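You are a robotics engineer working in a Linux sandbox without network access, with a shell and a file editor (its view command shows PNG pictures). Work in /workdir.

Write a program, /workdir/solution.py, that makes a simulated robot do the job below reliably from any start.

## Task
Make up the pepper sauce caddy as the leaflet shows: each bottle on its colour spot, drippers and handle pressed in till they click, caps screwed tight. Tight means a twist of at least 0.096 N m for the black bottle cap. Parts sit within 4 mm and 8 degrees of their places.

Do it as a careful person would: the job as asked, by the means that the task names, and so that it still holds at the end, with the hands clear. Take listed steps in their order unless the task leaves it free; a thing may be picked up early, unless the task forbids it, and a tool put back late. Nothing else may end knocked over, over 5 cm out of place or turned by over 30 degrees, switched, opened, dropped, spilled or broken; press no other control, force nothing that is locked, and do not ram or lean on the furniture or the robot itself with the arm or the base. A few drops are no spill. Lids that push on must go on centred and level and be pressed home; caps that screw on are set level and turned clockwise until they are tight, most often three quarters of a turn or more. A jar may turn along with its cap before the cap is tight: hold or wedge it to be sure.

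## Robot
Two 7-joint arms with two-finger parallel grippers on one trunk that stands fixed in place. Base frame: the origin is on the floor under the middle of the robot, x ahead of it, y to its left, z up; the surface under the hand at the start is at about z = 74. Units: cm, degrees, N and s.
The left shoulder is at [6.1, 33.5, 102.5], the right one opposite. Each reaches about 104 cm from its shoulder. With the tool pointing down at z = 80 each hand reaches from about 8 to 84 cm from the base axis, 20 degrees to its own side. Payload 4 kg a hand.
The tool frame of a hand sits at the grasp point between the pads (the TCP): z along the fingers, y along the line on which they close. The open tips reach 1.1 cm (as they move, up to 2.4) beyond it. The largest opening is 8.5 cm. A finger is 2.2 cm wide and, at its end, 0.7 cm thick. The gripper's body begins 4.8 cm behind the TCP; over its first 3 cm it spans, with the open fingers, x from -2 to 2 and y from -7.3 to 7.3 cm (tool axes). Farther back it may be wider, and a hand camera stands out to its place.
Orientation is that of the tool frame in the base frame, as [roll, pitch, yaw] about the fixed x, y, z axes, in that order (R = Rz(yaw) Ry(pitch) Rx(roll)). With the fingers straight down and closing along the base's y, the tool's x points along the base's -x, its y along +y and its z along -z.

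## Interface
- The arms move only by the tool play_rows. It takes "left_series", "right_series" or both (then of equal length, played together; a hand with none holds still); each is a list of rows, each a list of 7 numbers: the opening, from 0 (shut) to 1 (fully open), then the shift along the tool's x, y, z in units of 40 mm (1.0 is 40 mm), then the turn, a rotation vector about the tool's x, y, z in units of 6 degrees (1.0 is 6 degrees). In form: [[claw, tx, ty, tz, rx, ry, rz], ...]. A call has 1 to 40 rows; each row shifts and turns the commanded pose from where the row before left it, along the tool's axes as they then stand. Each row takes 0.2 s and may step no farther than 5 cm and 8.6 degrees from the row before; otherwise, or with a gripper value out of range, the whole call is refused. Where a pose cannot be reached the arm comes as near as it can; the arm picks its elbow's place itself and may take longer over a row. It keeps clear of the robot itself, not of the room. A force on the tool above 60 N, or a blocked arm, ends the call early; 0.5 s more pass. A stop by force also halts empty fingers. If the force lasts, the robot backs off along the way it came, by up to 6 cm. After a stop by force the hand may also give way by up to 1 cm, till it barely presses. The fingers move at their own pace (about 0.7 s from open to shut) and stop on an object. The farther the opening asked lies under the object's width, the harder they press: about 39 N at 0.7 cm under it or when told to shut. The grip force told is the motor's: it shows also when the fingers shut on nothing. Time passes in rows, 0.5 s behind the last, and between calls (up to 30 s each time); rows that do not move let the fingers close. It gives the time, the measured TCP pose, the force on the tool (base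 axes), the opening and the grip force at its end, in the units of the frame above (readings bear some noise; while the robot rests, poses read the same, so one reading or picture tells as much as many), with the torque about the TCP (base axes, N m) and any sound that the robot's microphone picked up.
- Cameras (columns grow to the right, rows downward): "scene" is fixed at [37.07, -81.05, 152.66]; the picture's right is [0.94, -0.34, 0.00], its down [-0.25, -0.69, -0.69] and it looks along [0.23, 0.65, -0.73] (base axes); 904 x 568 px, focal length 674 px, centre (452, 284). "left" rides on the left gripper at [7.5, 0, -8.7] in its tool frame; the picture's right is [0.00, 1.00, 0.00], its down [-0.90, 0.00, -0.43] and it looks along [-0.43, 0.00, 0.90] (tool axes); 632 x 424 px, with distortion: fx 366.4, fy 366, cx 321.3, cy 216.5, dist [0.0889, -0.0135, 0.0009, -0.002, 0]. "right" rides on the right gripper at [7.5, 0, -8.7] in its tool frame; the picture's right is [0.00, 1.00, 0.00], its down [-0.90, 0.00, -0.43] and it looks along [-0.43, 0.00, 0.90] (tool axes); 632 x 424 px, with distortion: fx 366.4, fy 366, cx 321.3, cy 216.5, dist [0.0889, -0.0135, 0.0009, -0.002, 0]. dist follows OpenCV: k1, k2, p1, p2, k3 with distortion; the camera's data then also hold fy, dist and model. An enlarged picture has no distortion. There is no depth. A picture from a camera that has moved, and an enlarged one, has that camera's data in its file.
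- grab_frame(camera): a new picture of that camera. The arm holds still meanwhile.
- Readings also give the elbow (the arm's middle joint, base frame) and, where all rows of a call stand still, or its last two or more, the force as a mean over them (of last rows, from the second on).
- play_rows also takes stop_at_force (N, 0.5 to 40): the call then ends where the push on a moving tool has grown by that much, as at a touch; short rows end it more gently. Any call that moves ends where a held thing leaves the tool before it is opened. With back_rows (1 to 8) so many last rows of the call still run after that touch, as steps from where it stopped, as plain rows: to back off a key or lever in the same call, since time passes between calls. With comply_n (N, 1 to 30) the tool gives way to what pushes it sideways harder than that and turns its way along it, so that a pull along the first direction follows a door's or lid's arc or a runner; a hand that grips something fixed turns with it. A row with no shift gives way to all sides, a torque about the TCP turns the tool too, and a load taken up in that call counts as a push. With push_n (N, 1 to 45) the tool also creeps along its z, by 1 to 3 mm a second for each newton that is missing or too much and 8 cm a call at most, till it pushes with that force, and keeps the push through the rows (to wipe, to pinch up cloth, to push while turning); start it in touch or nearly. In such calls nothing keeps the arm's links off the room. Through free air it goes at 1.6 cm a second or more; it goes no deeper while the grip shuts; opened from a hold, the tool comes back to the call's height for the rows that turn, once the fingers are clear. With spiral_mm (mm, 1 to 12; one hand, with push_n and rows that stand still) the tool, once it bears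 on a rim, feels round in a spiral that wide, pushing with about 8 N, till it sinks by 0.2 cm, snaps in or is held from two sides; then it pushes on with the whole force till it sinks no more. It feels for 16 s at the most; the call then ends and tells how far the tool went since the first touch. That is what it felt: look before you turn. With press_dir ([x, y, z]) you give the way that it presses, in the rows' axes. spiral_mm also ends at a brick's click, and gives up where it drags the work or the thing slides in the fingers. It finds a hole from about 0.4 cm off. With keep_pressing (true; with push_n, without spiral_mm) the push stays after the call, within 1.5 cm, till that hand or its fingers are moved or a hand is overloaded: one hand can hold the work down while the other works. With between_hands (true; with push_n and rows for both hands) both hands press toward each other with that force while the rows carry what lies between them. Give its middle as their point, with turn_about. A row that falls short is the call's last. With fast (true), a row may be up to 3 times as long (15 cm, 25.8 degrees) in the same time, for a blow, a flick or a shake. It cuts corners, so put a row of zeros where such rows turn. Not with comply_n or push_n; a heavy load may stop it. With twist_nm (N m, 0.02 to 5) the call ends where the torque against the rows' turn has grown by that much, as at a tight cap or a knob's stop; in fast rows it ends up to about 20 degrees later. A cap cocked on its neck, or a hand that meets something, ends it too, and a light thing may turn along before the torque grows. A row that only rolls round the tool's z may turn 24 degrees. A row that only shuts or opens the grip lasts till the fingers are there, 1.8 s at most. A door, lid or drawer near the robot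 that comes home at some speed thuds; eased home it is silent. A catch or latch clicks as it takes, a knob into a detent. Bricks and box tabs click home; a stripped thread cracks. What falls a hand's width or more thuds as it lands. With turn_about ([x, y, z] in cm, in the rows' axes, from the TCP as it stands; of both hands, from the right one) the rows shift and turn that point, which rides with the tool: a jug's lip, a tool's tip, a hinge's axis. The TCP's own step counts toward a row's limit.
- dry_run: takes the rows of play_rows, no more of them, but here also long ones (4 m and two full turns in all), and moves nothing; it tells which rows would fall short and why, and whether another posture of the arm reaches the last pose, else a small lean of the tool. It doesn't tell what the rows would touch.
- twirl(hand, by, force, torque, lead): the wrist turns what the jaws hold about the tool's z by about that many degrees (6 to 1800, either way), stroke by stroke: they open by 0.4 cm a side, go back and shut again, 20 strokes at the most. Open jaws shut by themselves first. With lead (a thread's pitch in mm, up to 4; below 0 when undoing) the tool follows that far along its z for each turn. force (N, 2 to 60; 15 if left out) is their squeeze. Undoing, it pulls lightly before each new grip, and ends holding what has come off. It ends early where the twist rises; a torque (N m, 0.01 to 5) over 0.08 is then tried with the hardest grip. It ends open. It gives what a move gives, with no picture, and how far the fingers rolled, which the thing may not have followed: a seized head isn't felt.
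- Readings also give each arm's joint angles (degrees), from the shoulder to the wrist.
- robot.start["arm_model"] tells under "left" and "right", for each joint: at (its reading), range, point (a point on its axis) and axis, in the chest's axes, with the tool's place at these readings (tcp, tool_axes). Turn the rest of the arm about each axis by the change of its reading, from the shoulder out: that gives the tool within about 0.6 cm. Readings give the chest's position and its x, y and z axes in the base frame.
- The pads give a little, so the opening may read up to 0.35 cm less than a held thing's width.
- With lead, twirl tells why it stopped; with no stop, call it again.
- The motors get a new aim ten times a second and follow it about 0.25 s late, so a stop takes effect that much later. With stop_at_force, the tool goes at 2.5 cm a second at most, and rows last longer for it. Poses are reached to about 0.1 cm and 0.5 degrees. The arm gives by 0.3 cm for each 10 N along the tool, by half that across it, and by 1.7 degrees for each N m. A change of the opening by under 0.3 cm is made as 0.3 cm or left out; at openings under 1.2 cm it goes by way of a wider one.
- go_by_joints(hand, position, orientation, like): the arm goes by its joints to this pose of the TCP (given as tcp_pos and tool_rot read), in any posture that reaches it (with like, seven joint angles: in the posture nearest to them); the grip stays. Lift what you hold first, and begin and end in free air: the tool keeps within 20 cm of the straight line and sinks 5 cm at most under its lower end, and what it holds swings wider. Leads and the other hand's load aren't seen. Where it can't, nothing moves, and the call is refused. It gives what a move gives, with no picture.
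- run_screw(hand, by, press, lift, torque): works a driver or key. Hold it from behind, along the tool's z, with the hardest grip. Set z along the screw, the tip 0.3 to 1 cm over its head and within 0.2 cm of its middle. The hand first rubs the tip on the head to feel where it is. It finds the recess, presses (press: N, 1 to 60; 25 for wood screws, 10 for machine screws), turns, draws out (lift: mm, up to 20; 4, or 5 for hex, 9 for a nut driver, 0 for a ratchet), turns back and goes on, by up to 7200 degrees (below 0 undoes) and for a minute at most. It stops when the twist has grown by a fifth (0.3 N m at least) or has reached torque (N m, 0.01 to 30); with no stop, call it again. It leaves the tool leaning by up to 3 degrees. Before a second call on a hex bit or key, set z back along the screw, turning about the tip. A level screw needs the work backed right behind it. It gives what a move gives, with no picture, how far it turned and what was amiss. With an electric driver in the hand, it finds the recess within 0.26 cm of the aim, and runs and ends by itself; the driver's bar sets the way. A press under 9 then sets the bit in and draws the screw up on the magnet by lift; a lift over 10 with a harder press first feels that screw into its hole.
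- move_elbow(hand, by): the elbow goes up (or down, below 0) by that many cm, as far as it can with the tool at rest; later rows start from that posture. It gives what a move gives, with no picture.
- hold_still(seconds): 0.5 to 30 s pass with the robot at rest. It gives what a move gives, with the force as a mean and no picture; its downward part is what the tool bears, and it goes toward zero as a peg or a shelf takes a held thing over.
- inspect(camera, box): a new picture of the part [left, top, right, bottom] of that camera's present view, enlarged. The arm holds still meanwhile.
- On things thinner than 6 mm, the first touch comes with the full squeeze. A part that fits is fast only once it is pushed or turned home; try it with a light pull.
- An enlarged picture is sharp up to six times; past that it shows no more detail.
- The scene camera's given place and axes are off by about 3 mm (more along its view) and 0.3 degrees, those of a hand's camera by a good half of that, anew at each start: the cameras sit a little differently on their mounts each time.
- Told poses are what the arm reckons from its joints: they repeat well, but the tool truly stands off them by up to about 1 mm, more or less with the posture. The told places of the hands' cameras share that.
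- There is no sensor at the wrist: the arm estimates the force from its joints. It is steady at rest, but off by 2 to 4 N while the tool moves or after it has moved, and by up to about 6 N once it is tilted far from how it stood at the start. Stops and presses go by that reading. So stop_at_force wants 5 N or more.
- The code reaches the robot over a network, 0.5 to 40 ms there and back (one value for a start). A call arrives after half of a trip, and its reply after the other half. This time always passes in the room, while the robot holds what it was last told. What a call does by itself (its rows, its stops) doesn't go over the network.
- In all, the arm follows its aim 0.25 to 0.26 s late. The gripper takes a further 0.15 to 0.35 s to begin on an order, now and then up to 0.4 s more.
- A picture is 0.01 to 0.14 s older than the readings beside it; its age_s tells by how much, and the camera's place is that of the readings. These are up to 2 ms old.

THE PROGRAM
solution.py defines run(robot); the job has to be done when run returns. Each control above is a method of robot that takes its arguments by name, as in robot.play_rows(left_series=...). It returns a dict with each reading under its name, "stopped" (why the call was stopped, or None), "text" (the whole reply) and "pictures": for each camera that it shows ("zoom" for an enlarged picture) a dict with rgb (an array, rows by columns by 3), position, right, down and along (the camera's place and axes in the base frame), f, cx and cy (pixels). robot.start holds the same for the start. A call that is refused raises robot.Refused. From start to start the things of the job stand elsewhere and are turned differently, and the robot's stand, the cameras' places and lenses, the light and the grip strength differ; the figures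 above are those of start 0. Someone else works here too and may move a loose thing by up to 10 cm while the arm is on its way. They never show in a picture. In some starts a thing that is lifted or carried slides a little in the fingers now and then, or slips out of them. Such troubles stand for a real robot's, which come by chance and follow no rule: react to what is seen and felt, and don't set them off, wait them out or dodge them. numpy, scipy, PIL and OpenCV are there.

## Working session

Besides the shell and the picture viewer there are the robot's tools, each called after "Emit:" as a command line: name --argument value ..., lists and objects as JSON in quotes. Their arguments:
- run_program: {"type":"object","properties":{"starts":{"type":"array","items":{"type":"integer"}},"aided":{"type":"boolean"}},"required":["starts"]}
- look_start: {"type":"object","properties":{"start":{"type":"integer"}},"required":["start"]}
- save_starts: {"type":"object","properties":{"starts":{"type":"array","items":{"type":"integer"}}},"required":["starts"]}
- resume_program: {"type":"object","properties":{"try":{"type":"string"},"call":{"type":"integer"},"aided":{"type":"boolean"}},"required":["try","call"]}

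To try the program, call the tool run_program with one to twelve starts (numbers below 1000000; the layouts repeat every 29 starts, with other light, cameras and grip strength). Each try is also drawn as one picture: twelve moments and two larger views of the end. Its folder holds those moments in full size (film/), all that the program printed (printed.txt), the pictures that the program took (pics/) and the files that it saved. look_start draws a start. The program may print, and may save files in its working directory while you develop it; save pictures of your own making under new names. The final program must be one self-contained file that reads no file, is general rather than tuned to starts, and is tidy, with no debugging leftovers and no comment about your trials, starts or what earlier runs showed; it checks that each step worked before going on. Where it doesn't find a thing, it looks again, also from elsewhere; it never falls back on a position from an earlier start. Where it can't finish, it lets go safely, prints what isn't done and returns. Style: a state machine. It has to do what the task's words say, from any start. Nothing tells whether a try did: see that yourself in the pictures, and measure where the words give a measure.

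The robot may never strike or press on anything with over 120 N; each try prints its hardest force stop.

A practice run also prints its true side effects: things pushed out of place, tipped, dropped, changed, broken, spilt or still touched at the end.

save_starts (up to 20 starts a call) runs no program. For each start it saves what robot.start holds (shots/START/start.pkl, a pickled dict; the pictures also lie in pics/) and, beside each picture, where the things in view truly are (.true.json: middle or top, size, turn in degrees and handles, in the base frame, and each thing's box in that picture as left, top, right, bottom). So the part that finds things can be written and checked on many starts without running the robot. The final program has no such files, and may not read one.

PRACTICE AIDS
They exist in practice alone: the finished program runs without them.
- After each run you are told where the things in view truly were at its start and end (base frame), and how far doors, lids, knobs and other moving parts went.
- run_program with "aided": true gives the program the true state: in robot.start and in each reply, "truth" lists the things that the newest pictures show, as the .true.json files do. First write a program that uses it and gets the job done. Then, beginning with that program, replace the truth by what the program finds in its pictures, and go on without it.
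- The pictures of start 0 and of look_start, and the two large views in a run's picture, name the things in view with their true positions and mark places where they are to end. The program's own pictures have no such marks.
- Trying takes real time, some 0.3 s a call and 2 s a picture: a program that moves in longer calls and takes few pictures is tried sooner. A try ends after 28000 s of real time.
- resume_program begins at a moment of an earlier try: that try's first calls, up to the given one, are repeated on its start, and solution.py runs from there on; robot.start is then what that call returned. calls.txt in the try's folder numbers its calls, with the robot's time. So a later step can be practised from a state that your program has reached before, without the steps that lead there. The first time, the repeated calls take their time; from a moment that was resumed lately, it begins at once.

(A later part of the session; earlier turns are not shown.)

```bash
cd /workdir; cat src/f_lost.py src/g_plan.py
```

```text
def told_by_slot(views, kind, pose):
    """The pose; flipped if it is a divider's and its face shows the slot on the other side."""
    def plainness(pose):
        total = 0.0
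        for view in views:
            eye = apply(inverse(pose), view.eye)
            heights = np.linspace(0.4, 1.8, 6) + PLATE_HEIGHT / 2 * (kind is LONG)
            points = apply(pose, lattice([-1.1, 0, 1.1], [0.4 * np.sign(eye[1])], heights)).reshape(3, -1, 3)
            left, slot, right = view.sample(view.project(points), np.log(view.rgb + 10))
            total += unit(eye)[1] ** 2 * (np.minimum(norm(slot - left), norm(slot - right)) * view.sees(points[1])).mean()
        return total

    return pose @ kind.flip if kind in DIVIDERS and plainness(pose @ kind.flip) > plainness(pose) + 0.02 else pose


class Lookout(Survey):
    """Searches for a part that has fallen and may lie in any way, on the table or on the known things."""

    LEVELS = np.arange(0.2, 6.5, 0.4)
    TILTS = ((0, 0), (25, 0), (-25, 0), (0, 22), (0, -22))

    def __init__(self, views, known, look):
        super().__init__(views)
        self.known, self.open = known, [mask.copy() for mask in self.unexplained]
        for thing in known:
            self.explain(thing)
            if thing.kind.height > self.LEVELS[-1]:
                for view, mask in zip(views, self.open):
                    self.blank(view, mask, thing.kind.shape, thing.pose)
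        self.known_edges = []
        self.fields = [self.field_of(view, likeness(tones, look), mask)
                       for view, tones, mask in zip(self.views, self.tones, self.unexplained)]

    @staticmethod
    def agreement(edges, directions):
        """How well edges, given as vectors at twice their normal's angle, run along directions in a picture."""
        du, dv = unit(directions).T
        return edges[..., 0] * (dv * dv - du * du) - edges[..., 1] * 2 * du * dv

    @staticmethod
    def nearness(points, near, within=35):
        return 1 / (1 + (norm(points[..., :2] - near[:2]) / within) ** 2)

    def field_of(self, view, alike, unexplained):
        """For each pixel: the nearby edges that no known thing accounts for, how far it has the part's look,
        and how far that is unexplained. Also notes how plainly the edges of the known things show."""
        smooth = cv2.GaussianBlur(view.rgb, (0, 0), 0.8)
        per_cm = view.focal[0] / max(20, view.eye[2] - TABLE)
        patch = np.ones((int(4 * per_cm) * 2 + 1,) * 2, np.uint8)
        beyond_the_table = cv2.morphologyEx(unexplained * (alike > 0.3), cv2.MORPH_OPEN, patch)
        alike = alike * (1 - cv2.dilate(beyond_the_table, patch[::2, ::2]))
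        layers = np.dstack([smooth, 60 * cv2.GaussianBlur(alike, (0, 0), 1.2)])
        dy, dx = np.array(np.gradient(layers, axis=(0, 1))) * 120 / (60 + smooth.mean(2, keepdims=True))
        doubled = np.stack([(dx * dx - dy * dy).sum(2), 2 * (dx * dy).sum(2)], -1)
        edges = (doubled / (norm(doubled)[..., None] + 8.0 ** 2)).astype(np.float32)
        dashes = []
        for thing in self.known:
            shape, eye = thing.kind.shape, apply(inverse(thing.pose), view.eye)
            points, tangents = shape.edges(eye)
            ends = points[:, None] + tangents[:, None] * [[-0.6], [0.6]] * shape.spacing
            dashes.append(apply(thing.pose, ends[~shape.hides(points, eye)]))
        dashes = np.vstack(dashes)
        ends = view.project(dashes)
        across = unit(ends[:, 1] - ends[:, 0])[:, ::-1] * [1, -1]
        beside = view.sample(ends.mean(1) + np.arange(-2, 3)[:, None, None] * across, edges)
        seen = view.inside(ends).all(1)
        self.known_edges.append((dashes.mean(1)[seen], self.agreement(beside, ends[:, 1] - ends[:, 0]).max(0)[seen]))
        cv2.polylines(edges, np.rint(ends).astype(np.int32), False, 0, 3)
        nearby = 0.245 * per_cm * cv2.GaussianBlur(edges, (0, 0), 0.35 * per_cm)
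        return np.dstack([nearby, alike, alike * unexplained]).astype(np.float32)

    def cover(self, kind, pose):
        """How well the known edges that a part in this pose would hide, away from its own, are hidden indeed."""
        back, showing = inverse(pose), []
        for view, (points, plainness) in zip(self.views, self.known_edges):
            eye = apply(back, view.eye)
            own, behind = kind.shape.edges(eye)[0], kind.shape.hides(apply(back, points), eye, -0.1)
            own = view.project(apply(pose, own[~kind.shape.hides(own, eye)]))
            showing.extend(plainness[behind][norm(view.project(points[behind])[:, None] - own).min(1) > 3.5])
        return (1 - np.maximum(np.array(showing) - 0.1, 0).sum() / (len(showing) + 12)) ** 2

    def likely_spots(self, near, count):
        """Places that have the part's look in all views, the unexplained and the near ones first."""
        spots, merits = lattice(self.XS[::2], self.YS[::2], [TABLE]), []
        for height in (0.8, 2.5):
            pixels = [view.project(spots + height * Z).reshape(len(self.XS[::2]), -1, 2) for view in self.views]
            seen = np.array([view.sample(at, mask) * view.inside(at)
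                             for view, at, mask in zip(self.views, pixels, self.open)], bool)
            looks = np.array([view.sample(at, field[..., 2:]) for view, at, field in zip(self.views, pixels, self.fields)])
            merits.append(looks[..., 0].min(0, where=seen, initial=1) * (seen.sum(0) > 1)
                          * (0.3 + looks[..., 1].max(0, where=seen, initial=0)))
        return spots[np.argsort(-np.max(merits, 0).ravel() * self.nearness(spots, near, 12))[:count]]

    def ground(self):
        """A map of how high the known things are, as far as a part could lie on them."""
        heights = np.zeros((len(self.XS), len(self.YS)))
        for thing in self.known:
            i, j = np.nonzero(np.hypot(self.XS[:, None] - thing.pose[0, 3], self.YS - thing.pose[1, 3])
                              < thing.kind.radius)
            points = np.stack(np.broadcast_arrays(self.XS[i, None], self.YS[j, None], TABLE + self.LEVELS), -1)
            inside = thing.kind.shape.distance(apply(inverse(thing.pose), points)) < 0
            heights[i, j] = np.maximum(heights[i, j], (inside * (self.LEVELS + 0.2)).max(1))
        return heights

    def match(self, kind, pose, shifts):
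        """How well the pictures bear out a part's edges and its look in a pose, for each of some shifts of it."""
        sums, counts, count = np.zeros((3, len(shifts))), np.zeros((2, len(shifts))), 40
        for view, field, is_open in zip(self.views, self.fields, self.open):
            eye = apply(inverse(pose), view.eye - shifts[0])
            points, tangents = kind.shape.edges(eye)
            shown = np.flatnonzero(~kind.shape.hides(points, eye))
            shown = shown[np.linspace(0, len(shown) - 1, count).astype(int)]
            pixels = view.project(shifts[:, None] + apply(pose, np.vstack([points[shown], kind.body])))
            ahead = view.project(shifts[0] + apply(pose, points[shown] + 0.1 * tangents[shown]))
            seen = view.sample(pixels, is_open) * view.inside(pixels)
            values = view.sample(pixels, field) * seen[..., None]
            along = np.clip(self.agreement(values[:, :count], ahead - pixels[0, :count]), -0.3, 1)
            sums += [along.sum(1), *values[:, count:, 2:].sum(1).T]
            counts += [seen[:, :count].sum(1), seen[:, count:].sum(1)]
        edges, look, fresh = sums / (counts[[0, 1, 1]] + [[count], [2], [2]])
        return np.array([edges, look ** 2 * (1 + fresh) / 2])

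    def guesses(self, kind, near, count):
        """The likeliest few poses, from dropping the part in many attitudes onto many spots."""
        spots, ground, found = self.likely_spots(near, 450), self.ground(), []
        for rest, tilt in itertools.product([np.eye(4)] + [rest.pose for rest in kind.rests], self.TILTS):
            for yaw in np.arange(0, 360, min(30, 70 / norm(kind.outline - kind.middle).max())):
                pose = frame(rotation=(turn(z=yaw) @ turn(*tilt) @ rest)[:3, :3]) @ shift(*-kind.body[0])
                under = apply(pose, kind.skin)
                cells = np.rint((spots[:, None, :2] + under[:, :2] - (self.XS[0], self.YS[0])) / self.STEP)
                i, j = np.moveaxis(np.clip(cells, 0, np.array(ground.shape) - 1).astype(int), -1, 0)
                shifts = spots + np.outer((ground[i, j] - under[:, 2]).max(1), Z)
                scores = self.match(kind, pose, shifts).prod(0) * self.nearness(spots, near)
                for _ in range(2):
                    best = scores.argmax()
                    found.append((scores[best], shift(*shifts[best]) @ pose))
                    scores[norm(shifts - shifts[best]) < 4] = 0
        found = sorted(found, key=lambda pair: -pair[0])[:10 * count]
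        return [pose for _, pose in sorted(found, key=lambda pair: -pair[0] * self.cover(kind, pair[1]))[:count]]

    def rate(self, kind, pose, near, spread, is_likely=False):
        """Fits a part's edges near a pose, with the doubt in level axes; gives a score and the pose.

        In a slot or seat most of its edges fall on known ones, so there the support alone may speak for it."""
        middle = shift(*apply(pose, kind.middle))

        def pose_of(n):
            return middle @ nudge(n) @ inverse(middle) @ pose
        numbers, support, _ = fit_edges(self.views, kind.shape, pose_of, spread, 0.06)
        found = pose_of(numbers)
        edges, look = self.match(kind, found, np.zeros((1, 3)))[:, 0]
        score = look * max(support * edges, is_likely * 2 * (support - 0.42))
        return score * self.cover(kind, found) * self.nearness(middle[:3, 3], near), found

    def locate(self, part, likely):
        """The pose of a part, if it is in sight: one of the likely ones, upright on the table, or fallen."""
        kind, near = part.kind, part.middle
        fits = [self.rate(kind, pose, near, [0.3, 0.3, 0.15, 1.5, 1.5, 2], True) for pose in likely]
        standing = self.find(kind) if kind.marks else None
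        if standing is not None:
            fits.append(self.rate(kind, standing, near, [0.1, 0.1, 0.001, 0.001, 0.001, 2]))
        fallen = [self.rate(kind, pose, near, [0.35, 0.35, 0.25, 6, 6, 5]) for pose in self.guesses(kind, near, 16)]
        fallen += [self.rate(kind, best_of(fallen) @ change, near, [0.2, 0.2, 0.15, 4, 4, 3])
                   for change in (np.eye(4), kind.flip, turn(z=15), turn(z=-15))]
        score, pose = max(fallen, key=lambda fit: fit[0])
        pose = shift(z=max(0, TABLE - apply(pose, kind.outline)[:, 2].min())) @ told_by_slot(self.views, kind, pose)
        has_stood = kind.marks and part.stands() and part.pose[2, 3] < TABLE + 0.5
        score, pose = max(fits + [(score * (0.6 if has_stood else 0.8), pose)], key=lambda fit: fit[0])
        return pose if score > 0.03 else None


# ----------------------------------------------------------------------------
# Grips and ways that keep clear of the things on the table
# ----------------------------------------------------------------------------

STANDOFF = 6.0          # the hand looks at a thing from this far behind its grip
SPARE = 2.0             # the fingers open this much wider than a thing to take it
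LET_GO = 1.4            # and this much to leave it
EASY_REACH = 63.0       # level distance from a shoulder up to which the hand can stand upright


def gaps(points, things, most):
    """How far each point is from the nearest thing, or most if that is less."""
    found = np.full(points.shape[:-1], most, float)
    for thing in things:
        pose, kind = thing.pose, thing.kind
        local = (points - pose[:3, 3]) @ pose[:3, :3]
        near = (norm(local[..., :2]) < kind.radius + found) & (local[..., 2] < kind.height + found)
        if near.any():
            found[near] = np.minimum(found[near], kind.shape.distance(local[near]))
    return found


def hand_gaps(pose, width, things):
    """How far the hand is from the things, and how far over the table."""
    balls = hand_balls(round(width, 1))
    points, radii = apply(pose, balls[:, :3]), balls[:, 3]
    return (gaps(points, things, radii + 4) - radii).min(), (points[:, 2] - radii).min() - TABLE


def hand_clearance(pose, width, things):
    """The gap round a hand that may come as near to the table as it likes, short of touching it."""
    gap, height = hand_gaps(pose, width, things)
    return gap if height > 0.12 else 0.0


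def part_clearance(kind, pose, things):
    return gaps(apply(pose, kind.skin), things, 4).min()


def clearance(arm, pose, things):
    """The smallest gap round a hand and its load in a pose."""
    room = min(hand_gaps(pose, max(arm.width, arm.opening), things))
    if not arm.held:
        return room
    kind, load = arm.held.kind, pose @ arm.held.local
    return min(room, part_clearance(kind, load, things), apply(load, kind.outline)[:, 2].min() - TABLE)


def crowding(gap):
    return np.inf if gap < 0.12 else (max(0.0, 1.5 - gap) / 0.7) ** 2


def headroom(arm, goal, things):
    """The tool's height at which it passes over the loose things near its way, even if they were moved."""
    way = np.linspace(arm.aim[:2, 3], goal[:2, 3], 20)
    tops = [thing.kind.height for thing in things if thing.carrier is None and thing.kind.grips
            and norm(way - thing.pose[:2, 3]).min() < 18]
    hanging = finger_tip(arm.opening)
    if arm.held:
        hanging = goal[2, 3] - apply(goal @ arm.held.local, arm.held.kind.outline)[:, 2].min()
    return TABLE + max(tops, default=0) + 1.0 + hanging


def across(arm, start, end, step, spin):
    """The straight way; where the wrist would come straight on it, the hand stands upright half way."""
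    way = np.array(line(start, end, 1.0, spin))
    if arm.posture(way)[3].min() > 20:
        return line(start, end, step, spin)
    middle = shift(*way[len(way) // 2, :3, 3]) @ upright(split(way[len(way) // 2])[1])
    return line(start, middle, step, spin / 2) + line(middle, end, step, spin / 2)


def route(arm, goal, things):
    """The lowest clear way to a pose: up, across and down; up and down at a slant only where it has to be."""
    def clear(path, needed):
        return all(clearance(arm, pose, things) >= needed for pose in path)

    def above(pose, height, asides):
        needed = min(clearance(arm, pose, things), 1) - 0.3
        tops = (arm.within_reach(shift(*aside[:2], height - pose[2, 3]) @ pose) for aside in asides)
        return next((top for top in tops if clear([top], 2.2) and clear(line(pose, top, 1.5), needed)), None)

    start, step, spin = arm.aim, 3.0 if arm.held else 4.0, arm.spin_to(goal)
    at_ends = min(clearance(arm, start, things), clearance(arm, goal, things), 1)
    if apart(start, goal) < 1.5 and abs(spin) < 10 and clear(line(start, goal, 1.0), at_ends - 0.3):
        return line(start, goal, step)
    lowest = max(start[2, 3], goal[2, 3])
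    if apart(start, goal) > 8:
        lowest = max(lowest, headroom(arm, goal, things))
    for asides in ([0 * Z], [0 * Z, *circle(8, 0, 8)]):
        for height in np.arange(lowest, TABLE + 42, 1.5):
            up, over = above(start, height, asides), above(goal, height, asides)
            if up is not None and over is not None and clear(across(arm, up, over, 2.0, spin), 2.2):
                return line(start, up, step) + [up] + across(arm, up, over, step, spin) + [over] + line(over, goal, step)
    raise Blocked(f"no clear way for the {arm.side} hand")


class Grasp:
    """A way to take a thing: the tool's poses from the look to the grip, and from there until it is free."""

    def __init__(self, arm, thing, grip):
        self.arm, self.thing, self.grip, self.width = arm, thing, grip.pose, grip.width

    def is_like(self, other):
        off = inverse(self.grip) @ other.grip
        return (self.arm is other.arm and self.thing is other.thing
                and norm(off[:3, 3]) < 1.5 and norm(rotation_vector(off)) < 9)

    def ways(self):
        thing = self.thing
        if thing.kind is SHORT and thing.carrier:
            return self.under_the_handle()
        at = thing.pose @ self.grip
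        way_in, lifted = [at @ shift(z=-STANDOFF), at], shift(z=1.5) @ at
        return way_in, [thing.pose @ shift(z=3.0) @ self.grip] if thing.stands() else [lifted, lifted @ shift(z=-4.0)]

    def under_the_handle(self):
        """The short divider stands so near the handle that the hand has to lean away from that."""
        rack = self.thing.carrier.pose
        plate = inverse(rack) @ self.thing.pose
        plate = shift(plate[0, 3], 0, RACK_FLOOR) @ turn(z=180 * round(heading(plate) / 180))

        def leaning(angle, about, lift=0.0):
            return rack @ shift(z=about + lift) @ turn(x=angle) @ shift(z=-about) @ plate @ self.grip

        return ([leaning(20, 3.2) @ shift(z=-STANDOFF), leaning(20, 3.2), leaning(7.5, 1.0)],
                [leaning(10, 1.0, 0.5), leaning(16, 1.0, 1.0), leaning(22, 1.0, 1.8), leaning(22, 1.0, 4.0)])

    def slant(self, pose):
        """The cost of the hand's lean while the thing is in that pose."""
        return (lean(pose @ self.grip) / (11 if self.thing.kind is CAP else 21)) ** 2

    def strain(self):
        thing, (way_in, way_out) = self.thing, self.ways()
        camera_over_short_end = thing.kind is SHORT and thing.stands() and self.grip[0, 3] * self.grip[0, 0] > 0
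        return (max(self.arm.strain(pose) for pose in way_in + way_out) + self.slant(thing.pose)
                + 4 * camera_over_short_end)

    def crowding(self, things):
        thing, (way_in, way_out) = self.thing, self.ways()
        others = [other for other in things if other is not thing]
        poses = [pose for a, b in zip(way_in, way_in[1:]) for pose in line(a, b, 2.0)] + way_in[:1]
        gap = min([hand_clearance(pose, self.width + SPARE, others) for pose in poses]
                  + [hand_clearance(pose, self.width, others) for pose in way_in[-1:] + way_out])
        rising = np.outer(np.arange(0, 14, 1.5), Z)[:, None] + apply(way_out[-1] @ inverse(self.grip), thing.kind.skin)
        if crowding(gap) == np.inf or not thing.stands() and gaps(rising, others, 1).min() < 0.9:
            return np.inf
        eye, sight = (way_in[0] @ self.arm.camera)[:3, 3], apply(thing.pose, thing.kind.outline)
        hidden = np.any([other.kind.shape.hides(apply(inverse(other.pose), sight), apply(inverse(other.pose), eye))
                         for other in others if other is not thing.carrier and apart(other.pose, thing.pose) < 20]
                        + [np.zeros(len(sight), bool)], 0)
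        return crowding(gap) + 6 * hidden.mean()


def reach_cost(distance):
    return (np.maximum(0, np.abs(distance - 52) - 4) / 5) ** 2


def places(kind, attitude, spots, things):
    """A part's poses on each spot of the table, turned every way, and the room that it has there."""
    corners = apply(attitude, kind.outline)
    patch = lattice(*np.linspace(corners.min(0), corners.max(0), 7).T[:2], [1.0])
    frames = np.array([[shift(*spot)] for spot in spots]) @ [turn(z=yaw) for yaw in range(0, 360, 30)]
    frames = frames.reshape(-1, 4, 4)
    points = frames[:, None, :3, 3] + patch @ frames[:, :3, :3].transpose(0, 2, 1)
    return frames @ attitude, gaps(points, things, 8).min(1)


def places_for_caddy(caddy, arms, things):
    """Seats on the table, and costs that are low where it is clear and both hands reach with ease."""
    seats, room = places(CADDY, np.eye(4), lattice(range(36, 68, 2), range(-16, 17, 2), [TABLE]), things)
    far = norm(seats[:, None, :2, 3] - [arm.shoulder[:2] for arm in arms]).max(1)
    costs = reach_cost(far) + norm(seats[:, :3, 3] - caddy.pose[:3, 3]) / 20 + (np.maximum(0, 3 - room) / 1.2) ** 2
    return seats, np.where((far < EASY_REACH - 1) & (room > 1.2), costs, np.inf)


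def places_for_part(part, rest, levers, arms, things, tried):
    """Seats on the table for a part to stand, or to lie as rest says, and their costs.

    It should be easy to take from there, if lying by one of the levers, and it should not be left as it was before."""
    spots = lattice(range(36, 76, 3), range(-45, 46, 3), [TABLE])
    seats, room = places(part.kind, rest.pose if rest else np.eye(4), spots, things)
    far = norm(seats[:, None, :2, 3] - [arm.shoulder[:2] for arm in arms]).min(1)
    costs = reach_cost(far)
    if rest:
        costs = costs / 4 + np.min([arm.strain(seats @ lever.pose) for arm, lever in levers], 0, initial=np.inf)
    costs += norm(seats[:, :3, 3] - part.pose[:3, 3]) / 20 + (np.maximum(0, 8 - room) / 2.5) ** 2
    for pose in tried:
        costs += 8 * (norm(seats[:, :3, 3] - pose[:3, 3]) < 10) * (seats[:, :3, 2] @ pose[:3, 2] > 0.95)
    return seats, np.where(room > 2, costs, np.inf)


def cheapest(options, first_cost, further_cost):
    """The option with the least sum of two costs, and that sum; the dearer cost is reckoned only where needed."""
    best, least = None, np.inf
    for cost, option in sorted(((first_cost(o), o) for o in options), key=lambda pair: pair[0]):
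        if cost >= least:
            break
        cost += further_cost(option)
        if cost < least:
            best, least = option, cost
    return best, least


def viewpoint(arm, target, pose, distance):
    """The tool's pose, turned as given, from which its camera looks at a point from that far."""
    camera = pose @ arm.camera
    return shift(*np.array(target) - distance * camera[:3, 2] - camera[:3, 3]) @ pose


def lookouts(arms, point, things):
    """Hands and poses from which a place on the table is seen, over the fingers and from different sides."""
    def cost(arm, pose):
        if arm.strain(pose) == np.inf:
            return np.inf
        eye = (pose @ arm.camera)[:3, 3]
        hidden = [t.kind.shape.hides(apply(inverse(t.pose), point + circle(3, 0.5)), apply(inverse(t.pose), eye))
                  for t in things]
        return (arm.strain(pose) + crowding(clearance(arm, pose, things) - 2) + 4 * np.any(hidden, 0).mean()
                + norm(eye - point) / 10 + 5 * (arm is not arms[0]))

    options = [(arm, viewpoint(arm, point + 5 * (pose @ arm.camera)[:3, 1], pose, distance))
               for arm in arms for yaw in range(0, 360, 20) for distance in (36, 44, 52)
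               for pose in ([turn(z=yaw) @ frame(rotation=arm.aim[:3, :3])] if arm.held else
                            [upright(yaw, pitch) for pitch in range(-15, 46, 15)])]
    costs = np.array([cost(*option) for option in options])
    sights = unit(np.array([(pose @ arm.camera)[:3, 3] for arm, pose in options]) - point)
    for _ in range(8):
        best = costs.argmin()
        if costs[best] < np.inf:
            yield options[best]
        unlike = norm(sights - sights[best])
        costs += np.where(unlike < 0.15, np.inf, 6 * np.exp(-(unlike / 0.4) ** 2))


def plan_drag(part, arms, things):
    """The arm, the pose of its shut fingers on top of a part, and the shift that brings the part into the open."""
    kind, skin = part.kind, apply(part.pose, part.kind.skin)
    body = apply(part.pose, kind.body)

    def merit(way):
        passing = gaps(np.linspace(0, way, 9)[:, None] + skin + 0.2 * Z, things, 4).min(1)
        room = gaps((skin + way) * [1, 1, 0] + (TABLE + 0.2) * Z, things, 4).min()
        far = min(norm((part.middle + way - arm.shoulder)[:2]) for arm in arms)
        scraping = max(0, min(passing[0], 0.3) - passing.min() - 0.2)
        rolling = 0 if kind.period == 180 else norm(np.cross(way, part.pose[:3, 2]))
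        moved = Thing(kind, shift(*way) @ part.pose)
        _, taking = cheapest([Grasp(arm, moved, grip) for grip in moved.grips() for arm in arms],
                             Grasp.strain, lambda grasp: grasp.crowding(things))
        return room - 10 * scraping - (norm(way) + abs(far - 52)) / 8 - rolling / 2 - min(taking, 40) / 4

    way = max((way for length in (4, 7, 10) for way in circle(length, 0, 16)), key=merit)

    def strain(option):
        arm, pose = option
        return (max(arm.strain(pose), arm.strain(shift(*way) @ pose)) + (lean(pose) / 21) ** 2
                + norm(apply(pose, finger_tip(1.1) * Z)[:2] - body.mean(0)[:2]))

    def crowded(option):
        return crowding(min(hand_clearance(shift(*by) @ option[1], 1.1, things) for by in (0 * Z, way / 2, way, 4 * Z)))

    best, _ = cheapest([(arm, shift(*point[:2], skin[:, 2].max()) @ upright(yaw, pitch) @ shift(z=-finger_tip(1.1)))
                        for arm in arms for point in body for yaw in range(0, 360, 30) for pitch in (0, -20, 20, 35, 50)],
                       strain, crowded)
    if best is None:
        raise Trouble(f"the {kind.name} lies out of reach")
    return (*best, way)
```

```bash
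cd /workdir; sed -n 1,340p src/h_job.py
```

```text
# ----------------------------------------------------------------------------
# The job as a state machine
# ----------------------------------------------------------------------------

# Views of the table for the left hand (mirrored for the right): x, y, the tool's yaw and pitch, distance.
SIDE_VIEWS = ((58, 30, 40, 0, 48), (72, 30, 180, 36, 46), (52, 40, -70, 0, 42))
MIDDLE_VIEWS = ((76, -4, 150, 40, 46), (60, 2, 20, 0, 48))
PARKED = (47, 53, -50, 0, 42)
VIEW_CHANGES = ((0, 0, 0, 0, 0), (-6, 8, -25, 0, 2), (-3, -8, 20, 0, -4))
# Where a part bears on the rim, the next tries go aside by these steps: toward the camera, across, and turned.
ASIDE = ((0, 0, 0), (0, 0, 0), (1, 0, 0), (-1, 0, 0), (0, 1, 0), (0, -1, 0), (0, 0, 1), (0, 0, -1),
         (2, 0, 0), (-2, 0, 0), (1, 1, 0), (-1, -1, 0), (1, -1, 0), (-1, 1, 0))
TIGHT, FIRM = 0.17, 0.27    # N m: a twist that proves a cap tight though the reading is rough, and the most to use
PATIENCE = 14               # troubles and detours for one step


class Missing(Trouble):
    def __init__(self, thing):
        super().__init__(f"the {thing.kind.name} is not where it was")
        self.thing = thing


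class Step:
    """One part to be put into its seat on a base or, without a base, onto a free place of the table.

    Heights over the seat: at entry the two meet, from gap above that the hand aims, and at slack the part
    counts as in. A step that is given its part is a detour, which only makes that part fit to be taken;
    it may leave the part lying, as rest says."""

    def __init__(self, name, kind, base=None, seat=None, entry=0.0, gap=2.5, slack=0.35, part=None, rest=None):
        self.name, self.kind, self.base, self.seat = name, kind, base, seat
        self.entry, self.gap, self.slack = entry, gap, slack
        self.part, self.is_detour = part, part is not None
        self.rest, self.misses = rest, 0


class Job:
    """Each state is a method that returns the next one; a Trouble leads to the state recover."""

    def __init__(self, robot):
        self.arms = [Arm(robot, side) for side in ("right", "left")]
        self.first_views = [arm.calibrate() for arm in self.arms]
        self.things, self.steps, self.undone, self.lost = [], [], [], []
        self.failed_grasps, self.tried_seats = [], []
        self.grasp = self.seat = None
        self.has_aimed = False
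        self.troubles = self.searches = self.clicks = self.rounds = 0

    def run(self):
        state = self.survey
        while state:
            try:
                state = state()
            except Trouble as trouble:
                state = self.recover(trouble)

    # Helpers: what is where

    @property
    def step(self):
        return self.steps[0]

    @property
    def rack(self):
        return self.all_of(RACK)[0]

    def all_of(self, kind):
        return [thing for thing in self.things if thing.kind is kind]

    def obstacles(self, *but):
        return [thing for thing in self.things if not isinstance(thing.carrier, Arm) and thing not in but]

    def seat_pose(self):
        return self.step.base.pose @ self.seat if self.step.base else self.seat

    def tool_over_seat(self, height):
        return shift(z=height) @ self.seat_pose() @ inverse(self.step.part.local)

    def has_clicked(self):
        return self.grasp.arm.clicks > self.clicks

    def height_left(self):
        """How far the highest point of the part's foot is over its seat."""
        part = self.step.part
        return (apply(part.pose, part.kind.foot) - apply(self.seat_pose(), part.kind.foot))[:, 2].max()

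    def hover_height(self, seat):
        """How high over its seat the part is clear of all things, whichever way it is a little off."""
        step = self.step
        if not step.base:
            return step.gap
        height = 13.0 if step.kind is HANDLE and not step.is_detour else step.entry + step.gap
        while height < 16 and part_clearance(step.kind, shift(z=height) @ seat, self.obstacles(step.part)) < 1.4:
            height += 0.5
        return height

    # Helpers: moving

    def travel(self, arm, goal):
        path = route(arm, goal, self.obstacles())
        if not arm.can_follow(path):
            raise Blocked(f"the way is out of the {arm.side} arm's reach")
        arm.go(path)

    def take_post(self, arm, post):
        x, y, yaw, pitch, distance = post
        pose = viewpoint(arm, (x, arm.outward * y, TABLE), upright(arm.outward * yaw, pitch), distance)
        if arm.joints[1] < 0:
            arm.unwind(pose)
        self.travel(arm, pose)

    def use(self, arm):
        if arm is not self.arm:
            self.take_post(self.arm, PARKED)
            self.arm = arm

    def descend(self, slowly_from, beyond):
        """Lowers the part till it touches, but no farther than that beyond its seat."""
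        start, left = self.arm.aim, self.height_left()
        near, end = (shift(z=-way) @ start for way in (max(0.0, left - slowly_from), left + beyond))
        self.arm.follow(line(start, near, 0.35) + line(near, end, 0.1), stop_at_force=9)

    def let_go(self):
        """Leaves the part in its seat."""
        self.step.part.put(self.seat_pose(), self.step.base)
        self.arm.held = None
        self.arm.set_opening(self.grasp.width + LET_GO)

    # Helpers: looking

    def look_round(self, change):
        """Pictures of the whole table from both hands."""
        views = []
        for arm, posts in zip(self.arms, (SIDE_VIEWS, MIDDLE_VIEWS[::-1] + SIDE_VIEWS[1::-1] + SIDE_VIEWS[2:])):
            self.use(arm)
            for post in posts:
                self.take_post(arm, np.add(post, change))
                views.append(arm.look())
        return views

    def sight(self, thing, spread, points=None):
        """Looks closely at a thing; gives the support and its pose. spread is the doubt in level axes."""
        arm, pose = self.arm, thing.pose
        if points is None:
            points = thing.kind.outline
        view = arm.look(np.vstack([apply(pose, points) + aside for aside in circle(2.5 * spread[0], 0, 4)]))
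        view.blockers += [(other.kind.shape, other.pose, 0.05) for other in self.obstacles(thing)
                          if apart(other.pose, pose) < 25]
        axes = pose if thing.stands() else shift(*thing.middle)

        def fit(change, doubt=0.05):
            def pose_of(n):
                return axes @ change @ nudge(n) @ inverse(axes) @ pose
            numbers, support, _ = fit_edges([view], thing.kind.shape, pose_of, spread)
            return support - doubt, pose_of(numbers)

        fits = [fit(np.eye(4), 0.0)]
        if fits[0][0] < 0.65:
            changes = [shift(*aside) for aside in circle(2.5 * spread[0], 0, 6)]
            changes += [turn(z=times * spread[5]) for times in (-3, 3, -6, 6) if thing.kind.period]
            fits += map(fit, changes)
        support, found = max(fits, key=lambda pair: pair[0])
        return support, found if thing.stands() else told_by_slot([view], thing.kind, found)

    def view_of_load(self):
        """A picture of the held part, with all poses in the tool's frame."""
        arm, part = self.arm, self.arm.held
        view = arm.look(np.vstack([apply(part.pose, part.kind.outline) + aside for aside in circle(0.7, 0, 4)]))
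        view.blockers = view.blockers[:1] + [(other.kind.shape, other.pose, 0.05) for other in self.obstacles()
                                             if apart(other.pose, part.pose) < 15]
        return view.seen_from(arm.pose)

    def sight_load(self, widely=True):
        """Looks how the held part sits in the fingers, in which it may have slid or swung by its weight.

        The handle's posts are faint against the caddy, so it is looked at from several heights on the way down."""
        arm, part = self.arm, self.arm.held
        views, pads = [self.view_of_load()], shift(z=finger_tip(arm.width) - 0.7)
        by_the_post = part.kind is HANDLE and self.grasp.width < 1.4
        twist = 3.0 if by_the_post else {0: 0.01, 90: 2.0}.get(part.kind.period, 0.4)

        def fit(local, wide=1, roll=0.4, doubt=0.0):
            pivot = shift(*(inverse(local) @ pads)[:3, 3])

            def local_of(n):
                return pads @ nudge([*n[:5], 0]) @ inverse(pads) @ local @ pivot @ turn(z=n[5]) @ inverse(pivot)
            spread = [0.12 * wide, 0.07, 0.1 * wide, roll, 1.2 * wide, twist]
            numbers, support, _ = fit_edges(views, part.kind.shape, local_of, spread)
            return support - 0.01 * (wide - 1) - doubt, local_of(numbers)

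        fits = [fit(part.local)]
        if widely and part.kind is HANDLE and not by_the_post:
            for _ in range(0 if self.step.is_detour else 2):
                arm.move(shift(z=-2.5) @ arm.aim)
                views.append(self.view_of_load())
            fits = [fit(part.local @ shift(z=BAR) @ turn(x=roll) @ shift(z=-BAR), wide, 0.8)
                    for roll in np.arange(-9, 10, 1.5) for wide in (1, 3)]
        elif widely:
            down = -arm.pose[2, :3]
            lever = np.cross(apply(part.local, part.kind.middle) - pads[:3, 3], down)[1]
            swings = np.sign(lever) * np.arange(0, 20 if abs(lever) > 1 else 1, 4)
            fits += [fit(shift(*drop * down) @ pads @ turn(y=swing) @ inverse(pads) @ part.local, doubt=0.04)
                     for drop in (0, 0.4, 0.8, 1.2) for swing in swings]
        if widely:
            fits += [fit(best_of(fits), wide) for wide in (4, 9)]
        return fit(best_of(fits))

    def measure_load(self, widely=True):
        support, local = self.sight_load(widely)
        if support < 0.4:
            raise Trouble(f"the {self.arm.held.kind.name} is not plain to see in the fingers")
        self.arm.held.local = local

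    def measure_base(self):
        """Looks where the seat is now; a bottle with its dripper in is told by the dripper."""
        step = self.step
        target, points = step.base, None
        if step.kind is CAP:
            target, = [thing for thing in self.all_of(DRIPPER) if thing.carrier is step.base]
        if step.kind is DRIPPER:
            points = np.vstack([circle(1.6, MOUTH), circle(1.6, COLLAR)])
        support, pose = self.sight(target, [0.15, 0.15, 0.06, 0.01, 0.01, 1.0], points)
        if support < 0.5:
            support, pose = self.sight(target, [0.6, 0.6, 0.06, 0.01, 0.01, 4.0], points)
        if support < 0.45:
            raise Missing(step.base.carrier or step.base)
        step.base.put(pose if target is step.base else pose @ inverse(target.local), step.base.carrier)

    # Helpers: choosing

    def levers(self):
        """The hands and grips that can turn the part further up from how the step lays it."""
        step, homes = self.step, self.rack.pose @ IN_RACK[HANDLE] @ HANDLE.turns
        return [(arm, lever) for arm in self.arms for lever in (step.rest.levers if step.rest else ())
                if step.kind is not HANDLE or arm.strain(homes @ lever.pose).min() < np.inf]

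    def seats(self):
        """The poses in which the step may leave its part, and their costs."""
        step, others = self.step, self.obstacles(self.step.part)
        if step.base:
            return step.base.pose @ step.seat @ step.kind.turns, np.zeros(len(step.kind.turns))
        if step.kind is CADDY:
            return places_for_caddy(step.part, self.arms, others)
        return places_for_part(step.part, step.rest, self.levers(), self.arms, others, self.tried_seats)

    def choose(self, grasps, is_held=False):
        """Chooses among grasps, and how the part is to be left. Tells whether any will do."""
        step, choice, (seats, costs) = self.step, {}, self.seats()
        hover = shift(z=self.hover_height(seats[0]))

        @functools.cache
        def onward_cost(i):
            grasps = [Grasp(arm, Thing(step.kind, seats[i]), lever) for arm, lever in self.levers()]
            return cheapest(grasps, lambda grasp: grasp.arm.strain(seats[i] @ grasp.grip) / 2,
                            lambda grasp: grasp.crowding(self.obstacles(step.part)))[1]

        def first_cost(grasp):
            arm = grasp.arm
            change = 1.0 if arm is not self.arm else abs(arm.spin_to(grasp.ways()[0][0])) / 500
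            return (grasp.strain() + change + apart(grasp.thing.pose, seats[costs.argmin()]) / 30
                    + 10 * sum(grasp.is_like(other) for other in self.failed_grasps))

        def further_cost(grasp):
            arm, cost = grasp.arm, 0 if is_held else grasp.crowding(self.obstacles())
            turned = min(step.kind.turns if step.rest else [np.eye(4)], key=lambda t: (seats[0] @ t @ grasp.grip)[2, 2])
            tools, others = seats @ (turned @ grasp.grip), self.obstacles(grasp.thing, step.base)
            if cost == np.inf or tools[0, 2, 2] > -0.4:
                return np.inf
            strains = (costs + np.maximum(arm.strain(tools), arm.strain(hover @ tools))
                       + abs(arm.posture(tools)[4] - arm.posture(grasp.thing.pose @ grasp.grip)[4]) / 500)

            def crowded(i):
                poses = tools[i], hover @ tools[i], tools[i] @ shift(z=-STANDOFF)
                here = crowding(min(hand_clearance(pose, grasp.width + LET_GO, others) for pose in poses)) / 2
                return here + onward_cost(i) if step.rest and here < np.inf else here

            best, more = cheapest(np.argsort(strains)[np.unique(np.geomspace(1, len(seats), 48).round()).astype(int) - 1],
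                                  strains.__getitem__, crowded)
            choice[grasp] = seats[best or 0] @ turned
            return cost + more + grasp.slant(choice[grasp])

        grasp, _ = cheapest(grasps, (lambda _: 0) if is_held else first_cost, further_cost)
        if grasp:
            self.grasp, step.part = grasp, grasp.thing
            self.seat = inverse(step.base.pose) @ choice[grasp] if step.base else choice[grasp]
        return grasp is not None

    def grasps_of(self, parts):
        return [Grasp(arm, part, grip) for part in parts for grip in part.grips() for arm in self.arms]

    def plan_detour(self, part, grasps, is_held=False):
        """Puts a step first that sets a part down to be taken afresh: as it stood at first if that can be done,
        else as little fallen as can be."""
        detours = [Step("set down", part.kind, part=part, rest=rest) for rest in (None, *part.kind.rests)]
        if part.kind is HANDLE:
            detours[0] = Step("put back", HANDLE, self.rack, IN_RACK[HANDLE], 2.0, 1.5, 0.6, part)
        for detour in detours:
            self.steps.insert(0, detour)
            if self.choose(grasps, is_held):
                return True
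            self.steps.pop(0)
        return False

    # States: the plain course of the job

    def survey(self):
        """Finds all things and lists the steps of the leaflet."""
        survey, things = Survey(self.first_views + self.look_round(VIEW_CHANGES[self.troubles % 3])), []
        self.first_views = []
        for kind in [LEAFLET, CADDY, RACK, STRIP, *list(BOTTLES.values())[::-1]] + [CAP] * 4 + [DRIPPER] * 4:
            pose = survey.find(kind)
            if pose is None:
                raise Trouble(f"no {kind.name} in sight")
            found = [Thing(kind, pose)]
            if kind is RACK:
                found += [Thing(part, home, found[0]) for part, home in IN_RACK.items()]
            for thing in found:
                survey.explain(thing)
            things += found
        caddy = things[1]
        spots, floor = survey.spots(caddy), shift(z=FLOOR)
        self.things, self.troubles = things, 0
        bottles = [self.all_of(BOTTLES[colour])[0] for colour in COLOURS]
        if max(norm(caddy.pose[:2, 3] - arm.shoulder[:2]) for arm in self.arms) > EASY_REACH:
            self.steps.append(Step("caddy brought nearer", CADDY))
        self.steps += [Step("long divider", LONG, caddy, floor, RIM - FLOOR, 2.0),
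                       Step("short divider", SHORT, caddy, floor @ turn(z=90), RIM - FLOOR, 2.0)]
        self.steps += [Step(colour + " bottle", BOTTLES[colour], caddy, shift(*spots[colour]), RIM - FLOOR, 2.0)
                       for colour in COLOURS]
        self.steps += [Step("dripper of the " + bottle.kind.name, DRIPPER, bottle, shift(z=MOUTH - PLUG),
                            PLUG, 3.0, 0.45) for bottle in bottles]
        self.steps += [Step("cap of the " + bottle.kind.name, CAP, bottle, shift(z=COLLAR + 0.1), 2.4, 4.5, 1.8)
                       for bottle in bottles]
        self.steps.append(Step("handle", HANDLE, caddy, floor, SOCKET_TOP - FLOOR, 1.0, 0.6))
        return self.plan

    def plan(self):
```

```bash
cd /workdir; sed -n 341,680p src/h_job.py
```

```text
        """Chooses the part, the hand and the grip; a part that has fallen or is hard to take is set down first."""
        if not self.steps:
            return self.finish
        step, self.has_aimed = self.step, False
        parts = [t for t in self.all_of(step.kind) if t.carrier is None or t.carrier.kind is RACK]
        step.part = parts[0]
        if self.choose(self.grasps_of([part for part in parts if part.stands()])):
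            return self.approach
        self.troubles += 1
        for part in parts if self.troubles <= PATIENCE else ():
            grasps = [grasp for grasp in self.grasps_of([part])
                      if grasp.strain() < np.inf and grasp.crowding(self.obstacles()) < np.inf]
            if grasps and self.plan_detour(part, grasps):
                return self.approach
        if self.troubles <= PATIENCE and apply(step.part.pose, step.kind.outline)[:, 2].max() < TABLE + 7:
            return self.drag
        raise Trouble(f"no clear grip on the {step.kind.name}")

    def approach(self):
        """Brings the hand over the part and looks where it is now."""
        part = self.step.part
        self.use(self.grasp.arm)
        self.arm.opening = self.grasp.width + SPARE
        self.travel(self.arm, self.grasp.ways()[0][0])
        yaw = min(8.0, 12 / part.kind.radius) if part.kind.period else 0.01
        spread = [0.3, 0.3, 0.06, 1.5 if part.carrier else 0.01, 0.01, yaw]
        support, pose = self.sight(part, spread if part.stands() else [0.25, 0.25, 0.06, 1.0, 1.0, 2.0])
        if support < (0.45 if part.stands() else 0.35):
            raise Missing(part)
        is_flipped = pose[:3, 2] @ part.pose[:3, 2] < 0
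        part.put(pose, part.carrier)
        return self.resume if is_flipped else self.take

    def take(self):
        arm, part, width = self.arm, self.step.part, self.grasp.width
        way_in, way_out = self.grasp.ways()
        arm.settle(way_in[0], np.zeros((1, 3)), 0.12)
        if not arm.follow(through(way_in, 0.5), stop_at_force=12):
            if norm(arm.pose[:3, 3] - way_in[-1][:3, 3]) > 0.4:
                raise Trouble(f"the fingers met something on their way to the {part.kind.name}")
            arm.move(shift(z=0.15) @ arm.pose)
        arm.set_opening(width - 0.8)
        if abs(arm.width - width) > 0.35:
            raise Trouble(f"the fingers closed to {arm.width:.1f} cm on the {part.kind.name}")
        part.carrier, part.local, arm.held, arm.held_width = arm, inverse(self.grasp.grip), part, width
        arm.go(through([arm.aim] + way_out, 0.6))
        return self.carry

    def carry(self):
        self.rounds, self.clicks, self.has_aimed = 0, self.grasp.arm.clicks, True
        self.travel(self.arm, self.tool_over_seat(self.hover_height(self.seat_pose())))
        return self.aim

    def aim(self):
        """Looks at the held part and at its seat, and again from nearer where the first look was from afar."""
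        arm, step = self.arm, self.step
        self.measure_load()
        if not step.base:
            return self.set_down
        if step.kind in DIVIDERS and norm(rotation_vector(step.part.local @ self.grasp.grip)) > 6:
            raise Trouble(f"the {step.kind.name} has swung in the fingers")
        self.measure_base()
        near, height = step.entry + step.gap, self.height_left()
        if height > near + 2:
            arm.go(through([arm.aim, self.tool_over_seat(height), self.tool_over_seat(near)], 1.5), stop_at_force=12)
            self.measure_load(widely=False)
            self.measure_base()
        return self.enter

    def enter(self):
        """Feels the part's foot past the rim."""
        arm, step = self.arm, self.step
        along, across, turned = 0.07 * np.array(ASIDE[step.misses % len(ASIDE)])
        pivot = shift(*self.seat_pose()[:3, 3]) @ turn(z=heading(arm.aim))
        aside = pivot @ shift(along, across) @ turn(z=np.degrees(turned / max(step.kind.radius, 3))) @ inverse(pivot)
        arm.settle(aside @ self.tool_over_seat(step.entry + 0.3), apply(step.part.local, step.kind.foot))
        is_free = arm.follow(line(arm.aim, shift(z=-1.1) @ arm.aim, 0.1), stop_at_force=7)
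        if step.kind.radius > 4:
            if not is_free:
                return self.miss
            self.measure_load(widely=step.kind is not HANDLE)
        return self.lower if self.height_left() < step.entry - 0.3 else self.miss

    def lower(self):
        step = self.step
        self.descend(step.slack + 0.2, 0.35)
        if self.height_left() > step.slack:
            return self.miss
        if step.is_detour:
            return self.release
        return {DRIPPER: self.press, HANDLE: self.push_home, CAP: self.screw}.get(step.kind, self.release)

    def set_down(self):
        step = self.step
        self.arm.settle(self.tool_over_seat(step.gap), apply(step.part.local, step.kind.outline), 0.08)
        self.descend(0.8, 1.0)
        self.tried_seats.append(self.seat)
        return self.release

    def miss(self):
        """Lifts the part off the rim for another try; now and then it is to be taken afresh."""
        step = self.step
        step.misses += 1
        self.arm.move(shift(z=self.hover_height(self.seat_pose()) - self.height_left()) @ self.arm.pose, 1.0)
        if step.misses % (3 if step.kind in DIVIDERS else 7) == 0:
            raise Trouble(f"the {step.kind.name} does not go in")
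        return self.aim

    def press(self):
        """Presses the held part in till it clicks."""
        for force in (22, 30):
            self.arm.push_down(force)
            if self.has_clicked():
                return self.release
        return self.push_home

    def push_home(self):
        """Lets go of the part and presses on its top with shut fingers till it clicks."""
        arm, step = self.arm, self.step
        self.let_go()
        arm.move(arm.aim @ shift(z=-4.5), 1.5)
        arm.set_opening(0)
        yaw, top = split(arm.aim)[1], step.kind.height + (0.3 if step.kind is HANDLE else 0)
        for along, force in ((0, 40), (-5.5, 40), (5.5, 40), (0, 45)) if step.kind is HANDLE else ((0, 40),):
            point = shift(*apply(step.part.pose, (along, 0, top)))
            pose = min((point @ upright(yaw, pitch, roll) @ shift(z=-finger_tip(1.1))
                        for pitch in (0, -10, 10) for roll in (0, -10, 10)), key=lambda p: arm.strain(p) + lean(p) / 5)
            arm.move(shift(z=1.5) @ pose, 2.0)
            arm.follow(line(arm.aim, shift(z=-0.5) @ pose, 0.25), stop_at_force=8)
            arm.push_down(force)
            arm.move(shift(z=1.5) @ pose, 1.0)
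            if along > 0 and self.has_clicked():
                break
        if not self.has_clicked():
            self.undone.append(f"{step.name} (no click was heard)")
        arm.opening = 5.0
        self.travel(arm, self.seat_pose() @ self.grasp.grip @ shift(z=-STANDOFF))
        return self.check

    def screw(self):
        """Lets the cap settle on its thread and sets the hand upright round it."""
        arm, cap = self.arm, self.step.part
        self.let_go()
        arm.move(shift(*cap.pose[:3, 3] + 1.7 * Z) @ upright(split(arm.pose)[1]) @ shift(z=-finger_tip(CAP_WIDTH)), 1)
        return self.run_down

    def run_down(self):
        arm = self.arm
        arm.call("twirl", hand=arm.side, by=900, force=20, torque=0.06, lead=2.5)
        arm.aim, arm.opening = arm.pose, arm.width
        return self.tighten

    def tighten(self):
        """Turns the cap on with the hardest grip while the cell holds the bottle, then sets the bottle square."""
        arm, twists = self.arm, [0.0]
        arm.set_opening(0)
        idle = arm.twist
        while len(twists) < 6 or len(twists) < 9 and sorted(twists)[-2] < FIRM:
            arm.follow([arm.aim @ turn(z=angle) for angle in (2, 4, 4, 4)])
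            twists.append(arm.twist - idle)
        arm.follow([arm.aim @ turn(z=-angle) for angle in (2, 4, 6, 8)])
        self.rounds += 1
        if sorted(twists)[-2] < TIGHT:
            if self.rounds < 4:
                return self.screw
            self.undone.append(f"{self.step.name} (it did not come tight)")
        return self.release

    def release(self):
        self.let_go()
        self.arm.move(self.arm.aim @ shift(z=-STANDOFF), 1.5)
        return self.check

    def check(self):
        step = self.step
        support, pose = self.sight(step.part, [0.12, 0.12, 0.15, 0.5, 0.5, 1.0])
        if support < 0.4 or norm(pose[:3, 3] - step.part.pose[:3, 3]) > 0.6:
            raise Trouble(f"the {step.kind.name} does not sit in its place")
        return self.next_step

    def next_step(self):
        if not self.steps.pop(0).is_detour:
            self.troubles, self.searches, self.failed_grasps, self.tried_seats = 0, 0, [], []
        return self.plan

    def finish(self):
        self.take_post(self.arm, PARKED)
        return self.report

    def report(self):
        left = self.undone + [step.name for step in self.steps if not step.is_detour]
        for name in left if self.things else ["all of it, as not all things were found"]:
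            print("Not done:", name)

    # States: after a trouble

    def recover(self, trouble):
        """Decides what to do about a trouble; moves nothing."""
        arm = self.arm
        print("Trouble:", trouble)
        self.troubles += 1
        for each in self.arms:
            each.aim = each.pose
        has_slipped = arm.has_lost_load()
        if has_slipped:
            arm.held.put(arm.held.pose, None)
            arm.held = None
        if self.troubles > PATIENCE + 2 or not self.steps and self.things:
            return self.report
        if self.troubles > (PATIENCE if self.things else 3):
            return self.give_up
        if not self.things:
            return self.survey
        part = self.step.part
        if arm.held:
            self.lost = [trouble.thing] if isinstance(trouble, Missing) else []
            return self.lift_clear
        if not has_slipped and not isinstance(trouble, Missing) and self.grasp:
            self.failed_grasps.append(self.grasp)
        self.lost = [thing for thing in self.things if thing.carrier is None and part.rests_on(thing)
                     and thing is not part] + [part]
        return self.back_off

    def lift_clear(self):
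        """Lifts the held part clear; then looks for its lost base, or sets the part down to take it afresh."""
        arm = self.arm
        ways = [line(arm.aim, pose, 1.0) for pose in (shift(z=4) @ arm.aim, arm.aim @ shift(z=-4))]
        way = max(ways, key=lambda way: round(min(1, *(clearance(arm, pose, self.obstacles()) for pose in way))))
        arm.withdraw(way[-1])
        if self.lost:
            return self.search
        if self.step.is_detour:
            self.tried_seats.append(self.seat_pose())
            self.steps.pop(0)
        self.failed_grasps.append(self.grasp)
        if not self.plan_detour(arm.held, [self.grasp], True) and not self.choose([self.grasp], True):
            raise Trouble(f"no place to set the {arm.held.kind.name} down")
        return self.carry

    def back_off(self):
        arm = self.arm
        arm.set_opening(max(arm.width, self.grasp.width + LET_GO) if self.grasp else arm.width)
        if hand_clearance(arm.pose, arm.opening, self.things) < 3:
            arm.withdraw(arm.aim @ shift(z=-STANDOFF))
        return self.search

    def search(self):
        """Looks from several sides for things that were moved or have fallen; then over the whole table."""
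        arm, views = self.arm, []
        self.searches += 1
        if not arm.held:
            arm.opening = FULL_OPENING
        if self.searches % 4 or arm.held:
            aside = circle(5, 0, 5)[2 * self.searches % 5] * (self.searches > 1)
            hands = [arm] + [other for other in self.arms if other is not arm and not arm.held]
            for hand, pose in lookouts(hands, [*self.lost[-1].middle[:2], TABLE] + aside, self.obstacles(*self.lost)):
                with contextlib.suppress(Blocked):
                    self.use(hand)
                    self.travel(hand, pose)
                    views.append(hand.look())
                if len(views) == 4:
                    break
        if len(views) < 2:
            views += self.look_round(VIEW_CHANGES[self.searches // 4 % 3]) if not arm.held else [arm.look()]
        for first, lost in enumerate(self.lost):
            known = [thing for thing in self.obstacles() if not any(map(thing.rests_on, self.lost[first:]))]
            self.relocate(lost, Lookout(views, known, "dark wood" if lost.kind is SHORT else "solid"))
        return self.carry if arm.held else self.resume

    def relocate(self, lost, lookout):
        """Notes where a lost thing is now, and whether that is its place in the rack or the step's seat."""
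        kind, step = lost.kind, self.step
        homes = [(self.rack, self.rack.pose @ IN_RACK[kind] @ shift(z=1) @ turn(x=tilt) @ shift(z=-1), 3.0, 0.5)
                 for tilt in ((0, -7, 7) if kind is HANDLE else (0,)) if kind in IN_RACK]
        if lost is step.part and step.base and not step.is_detour and self.has_aimed:
            homes.append((step.base, self.seat_pose(), 0.5, step.slack + 0.2))
        pose = lookout.locate(lost, [home[1] for home in homes]) if kind.rests else lookout.find(kind)
        if pose is None:
            raise Missing(lost)
        if kind is CADDY:
            pose = pose @ turn(z=180 * round(wrap(heading(lost.pose) - heading(pose)) / 180))
        lost.put(pose, None)
        homes.sort(key=lambda home: norm(apply(home[1], kind.middle) - lost.middle))
        homes.append((None, shift(*pose[:2, 3], TABLE) @ turn(z=heading(pose)), 0.5, 0.3))
        for base, seat, along, up in homes:
            if lost.sits_in(seat, along, up):
                lost.put(seat @ shift((inverse(seat) @ pose)[0, 3] if base is self.rack else 0), base)
                break

    def resume(self):
        """Goes on with the step; a part that is in its seat already is only fastened."""
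        arm, step = self.arm, self.step
        if step.is_detour:
            self.steps.pop(0)
        if step.is_detour or not step.base or step.part.carrier is not step.base:
            return self.plan
        if step.kind not in (DRIPPER, CAP, HANDLE) or step.kind is not CAP and self.has_clicked():
            return self.next_step
        self.use(self.grasp.arm)
        arm, grip = self.arm, step.part.pose @ self.grasp.grip
        arm.opening = self.grasp.width + LET_GO
        self.travel(arm, grip @ shift(z=-STANDOFF))
        arm.move(shift(z=1.0) @ grip, 0.5, stop_at_force=12)
        return self.screw if step.kind is CAP else self.push_home

    def drag(self):
        """Presses shut fingers on a part that cannot be gripped where it lies, and draws it into the open."""
        part = self.step.part
        arm, pose, way = plan_drag(part, self.arms, self.obstacles(part))
        self.use(arm)
        arm.set_opening(0)
        self.travel(arm, shift(z=1.5) @ pose)
        arm.follow(line(arm.aim, shift(z=-2.5) @ pose, 0.2), stop_at_force=6)
        arm.bear_down(8, [arm.aim] * 3 + line(arm.aim, shift(*way) @ arm.aim, 0.3))
        arm.ease_off(8)
        arm.move(shift(z=4.0) @ arm.aim, 1.5)
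        part.put(shift(*way) @ part.pose, None)
        self.lost = [part]
        return self.search

    def give_up(self):
        """Lowers what is held till it touches, lets go, and takes the hand away."""
        arm = self.arm
        if arm.held:
            drop = apply(arm.held.pose, arm.held.kind.outline)[:, 2].min() - TABLE + 0.5
            arm.follow(line(arm.aim, shift(z=-drop) @ arm.aim, 0.5), stop_at_force=8)
            arm.held.put(arm.held.pose, None)
            arm.held = None
            arm.set_opening(arm.width + LET_GO)
            arm.withdraw(arm.aim @ shift(z=-STANDOFF))
        return self.finish


def run(robot):
    Job(robot).run()
```

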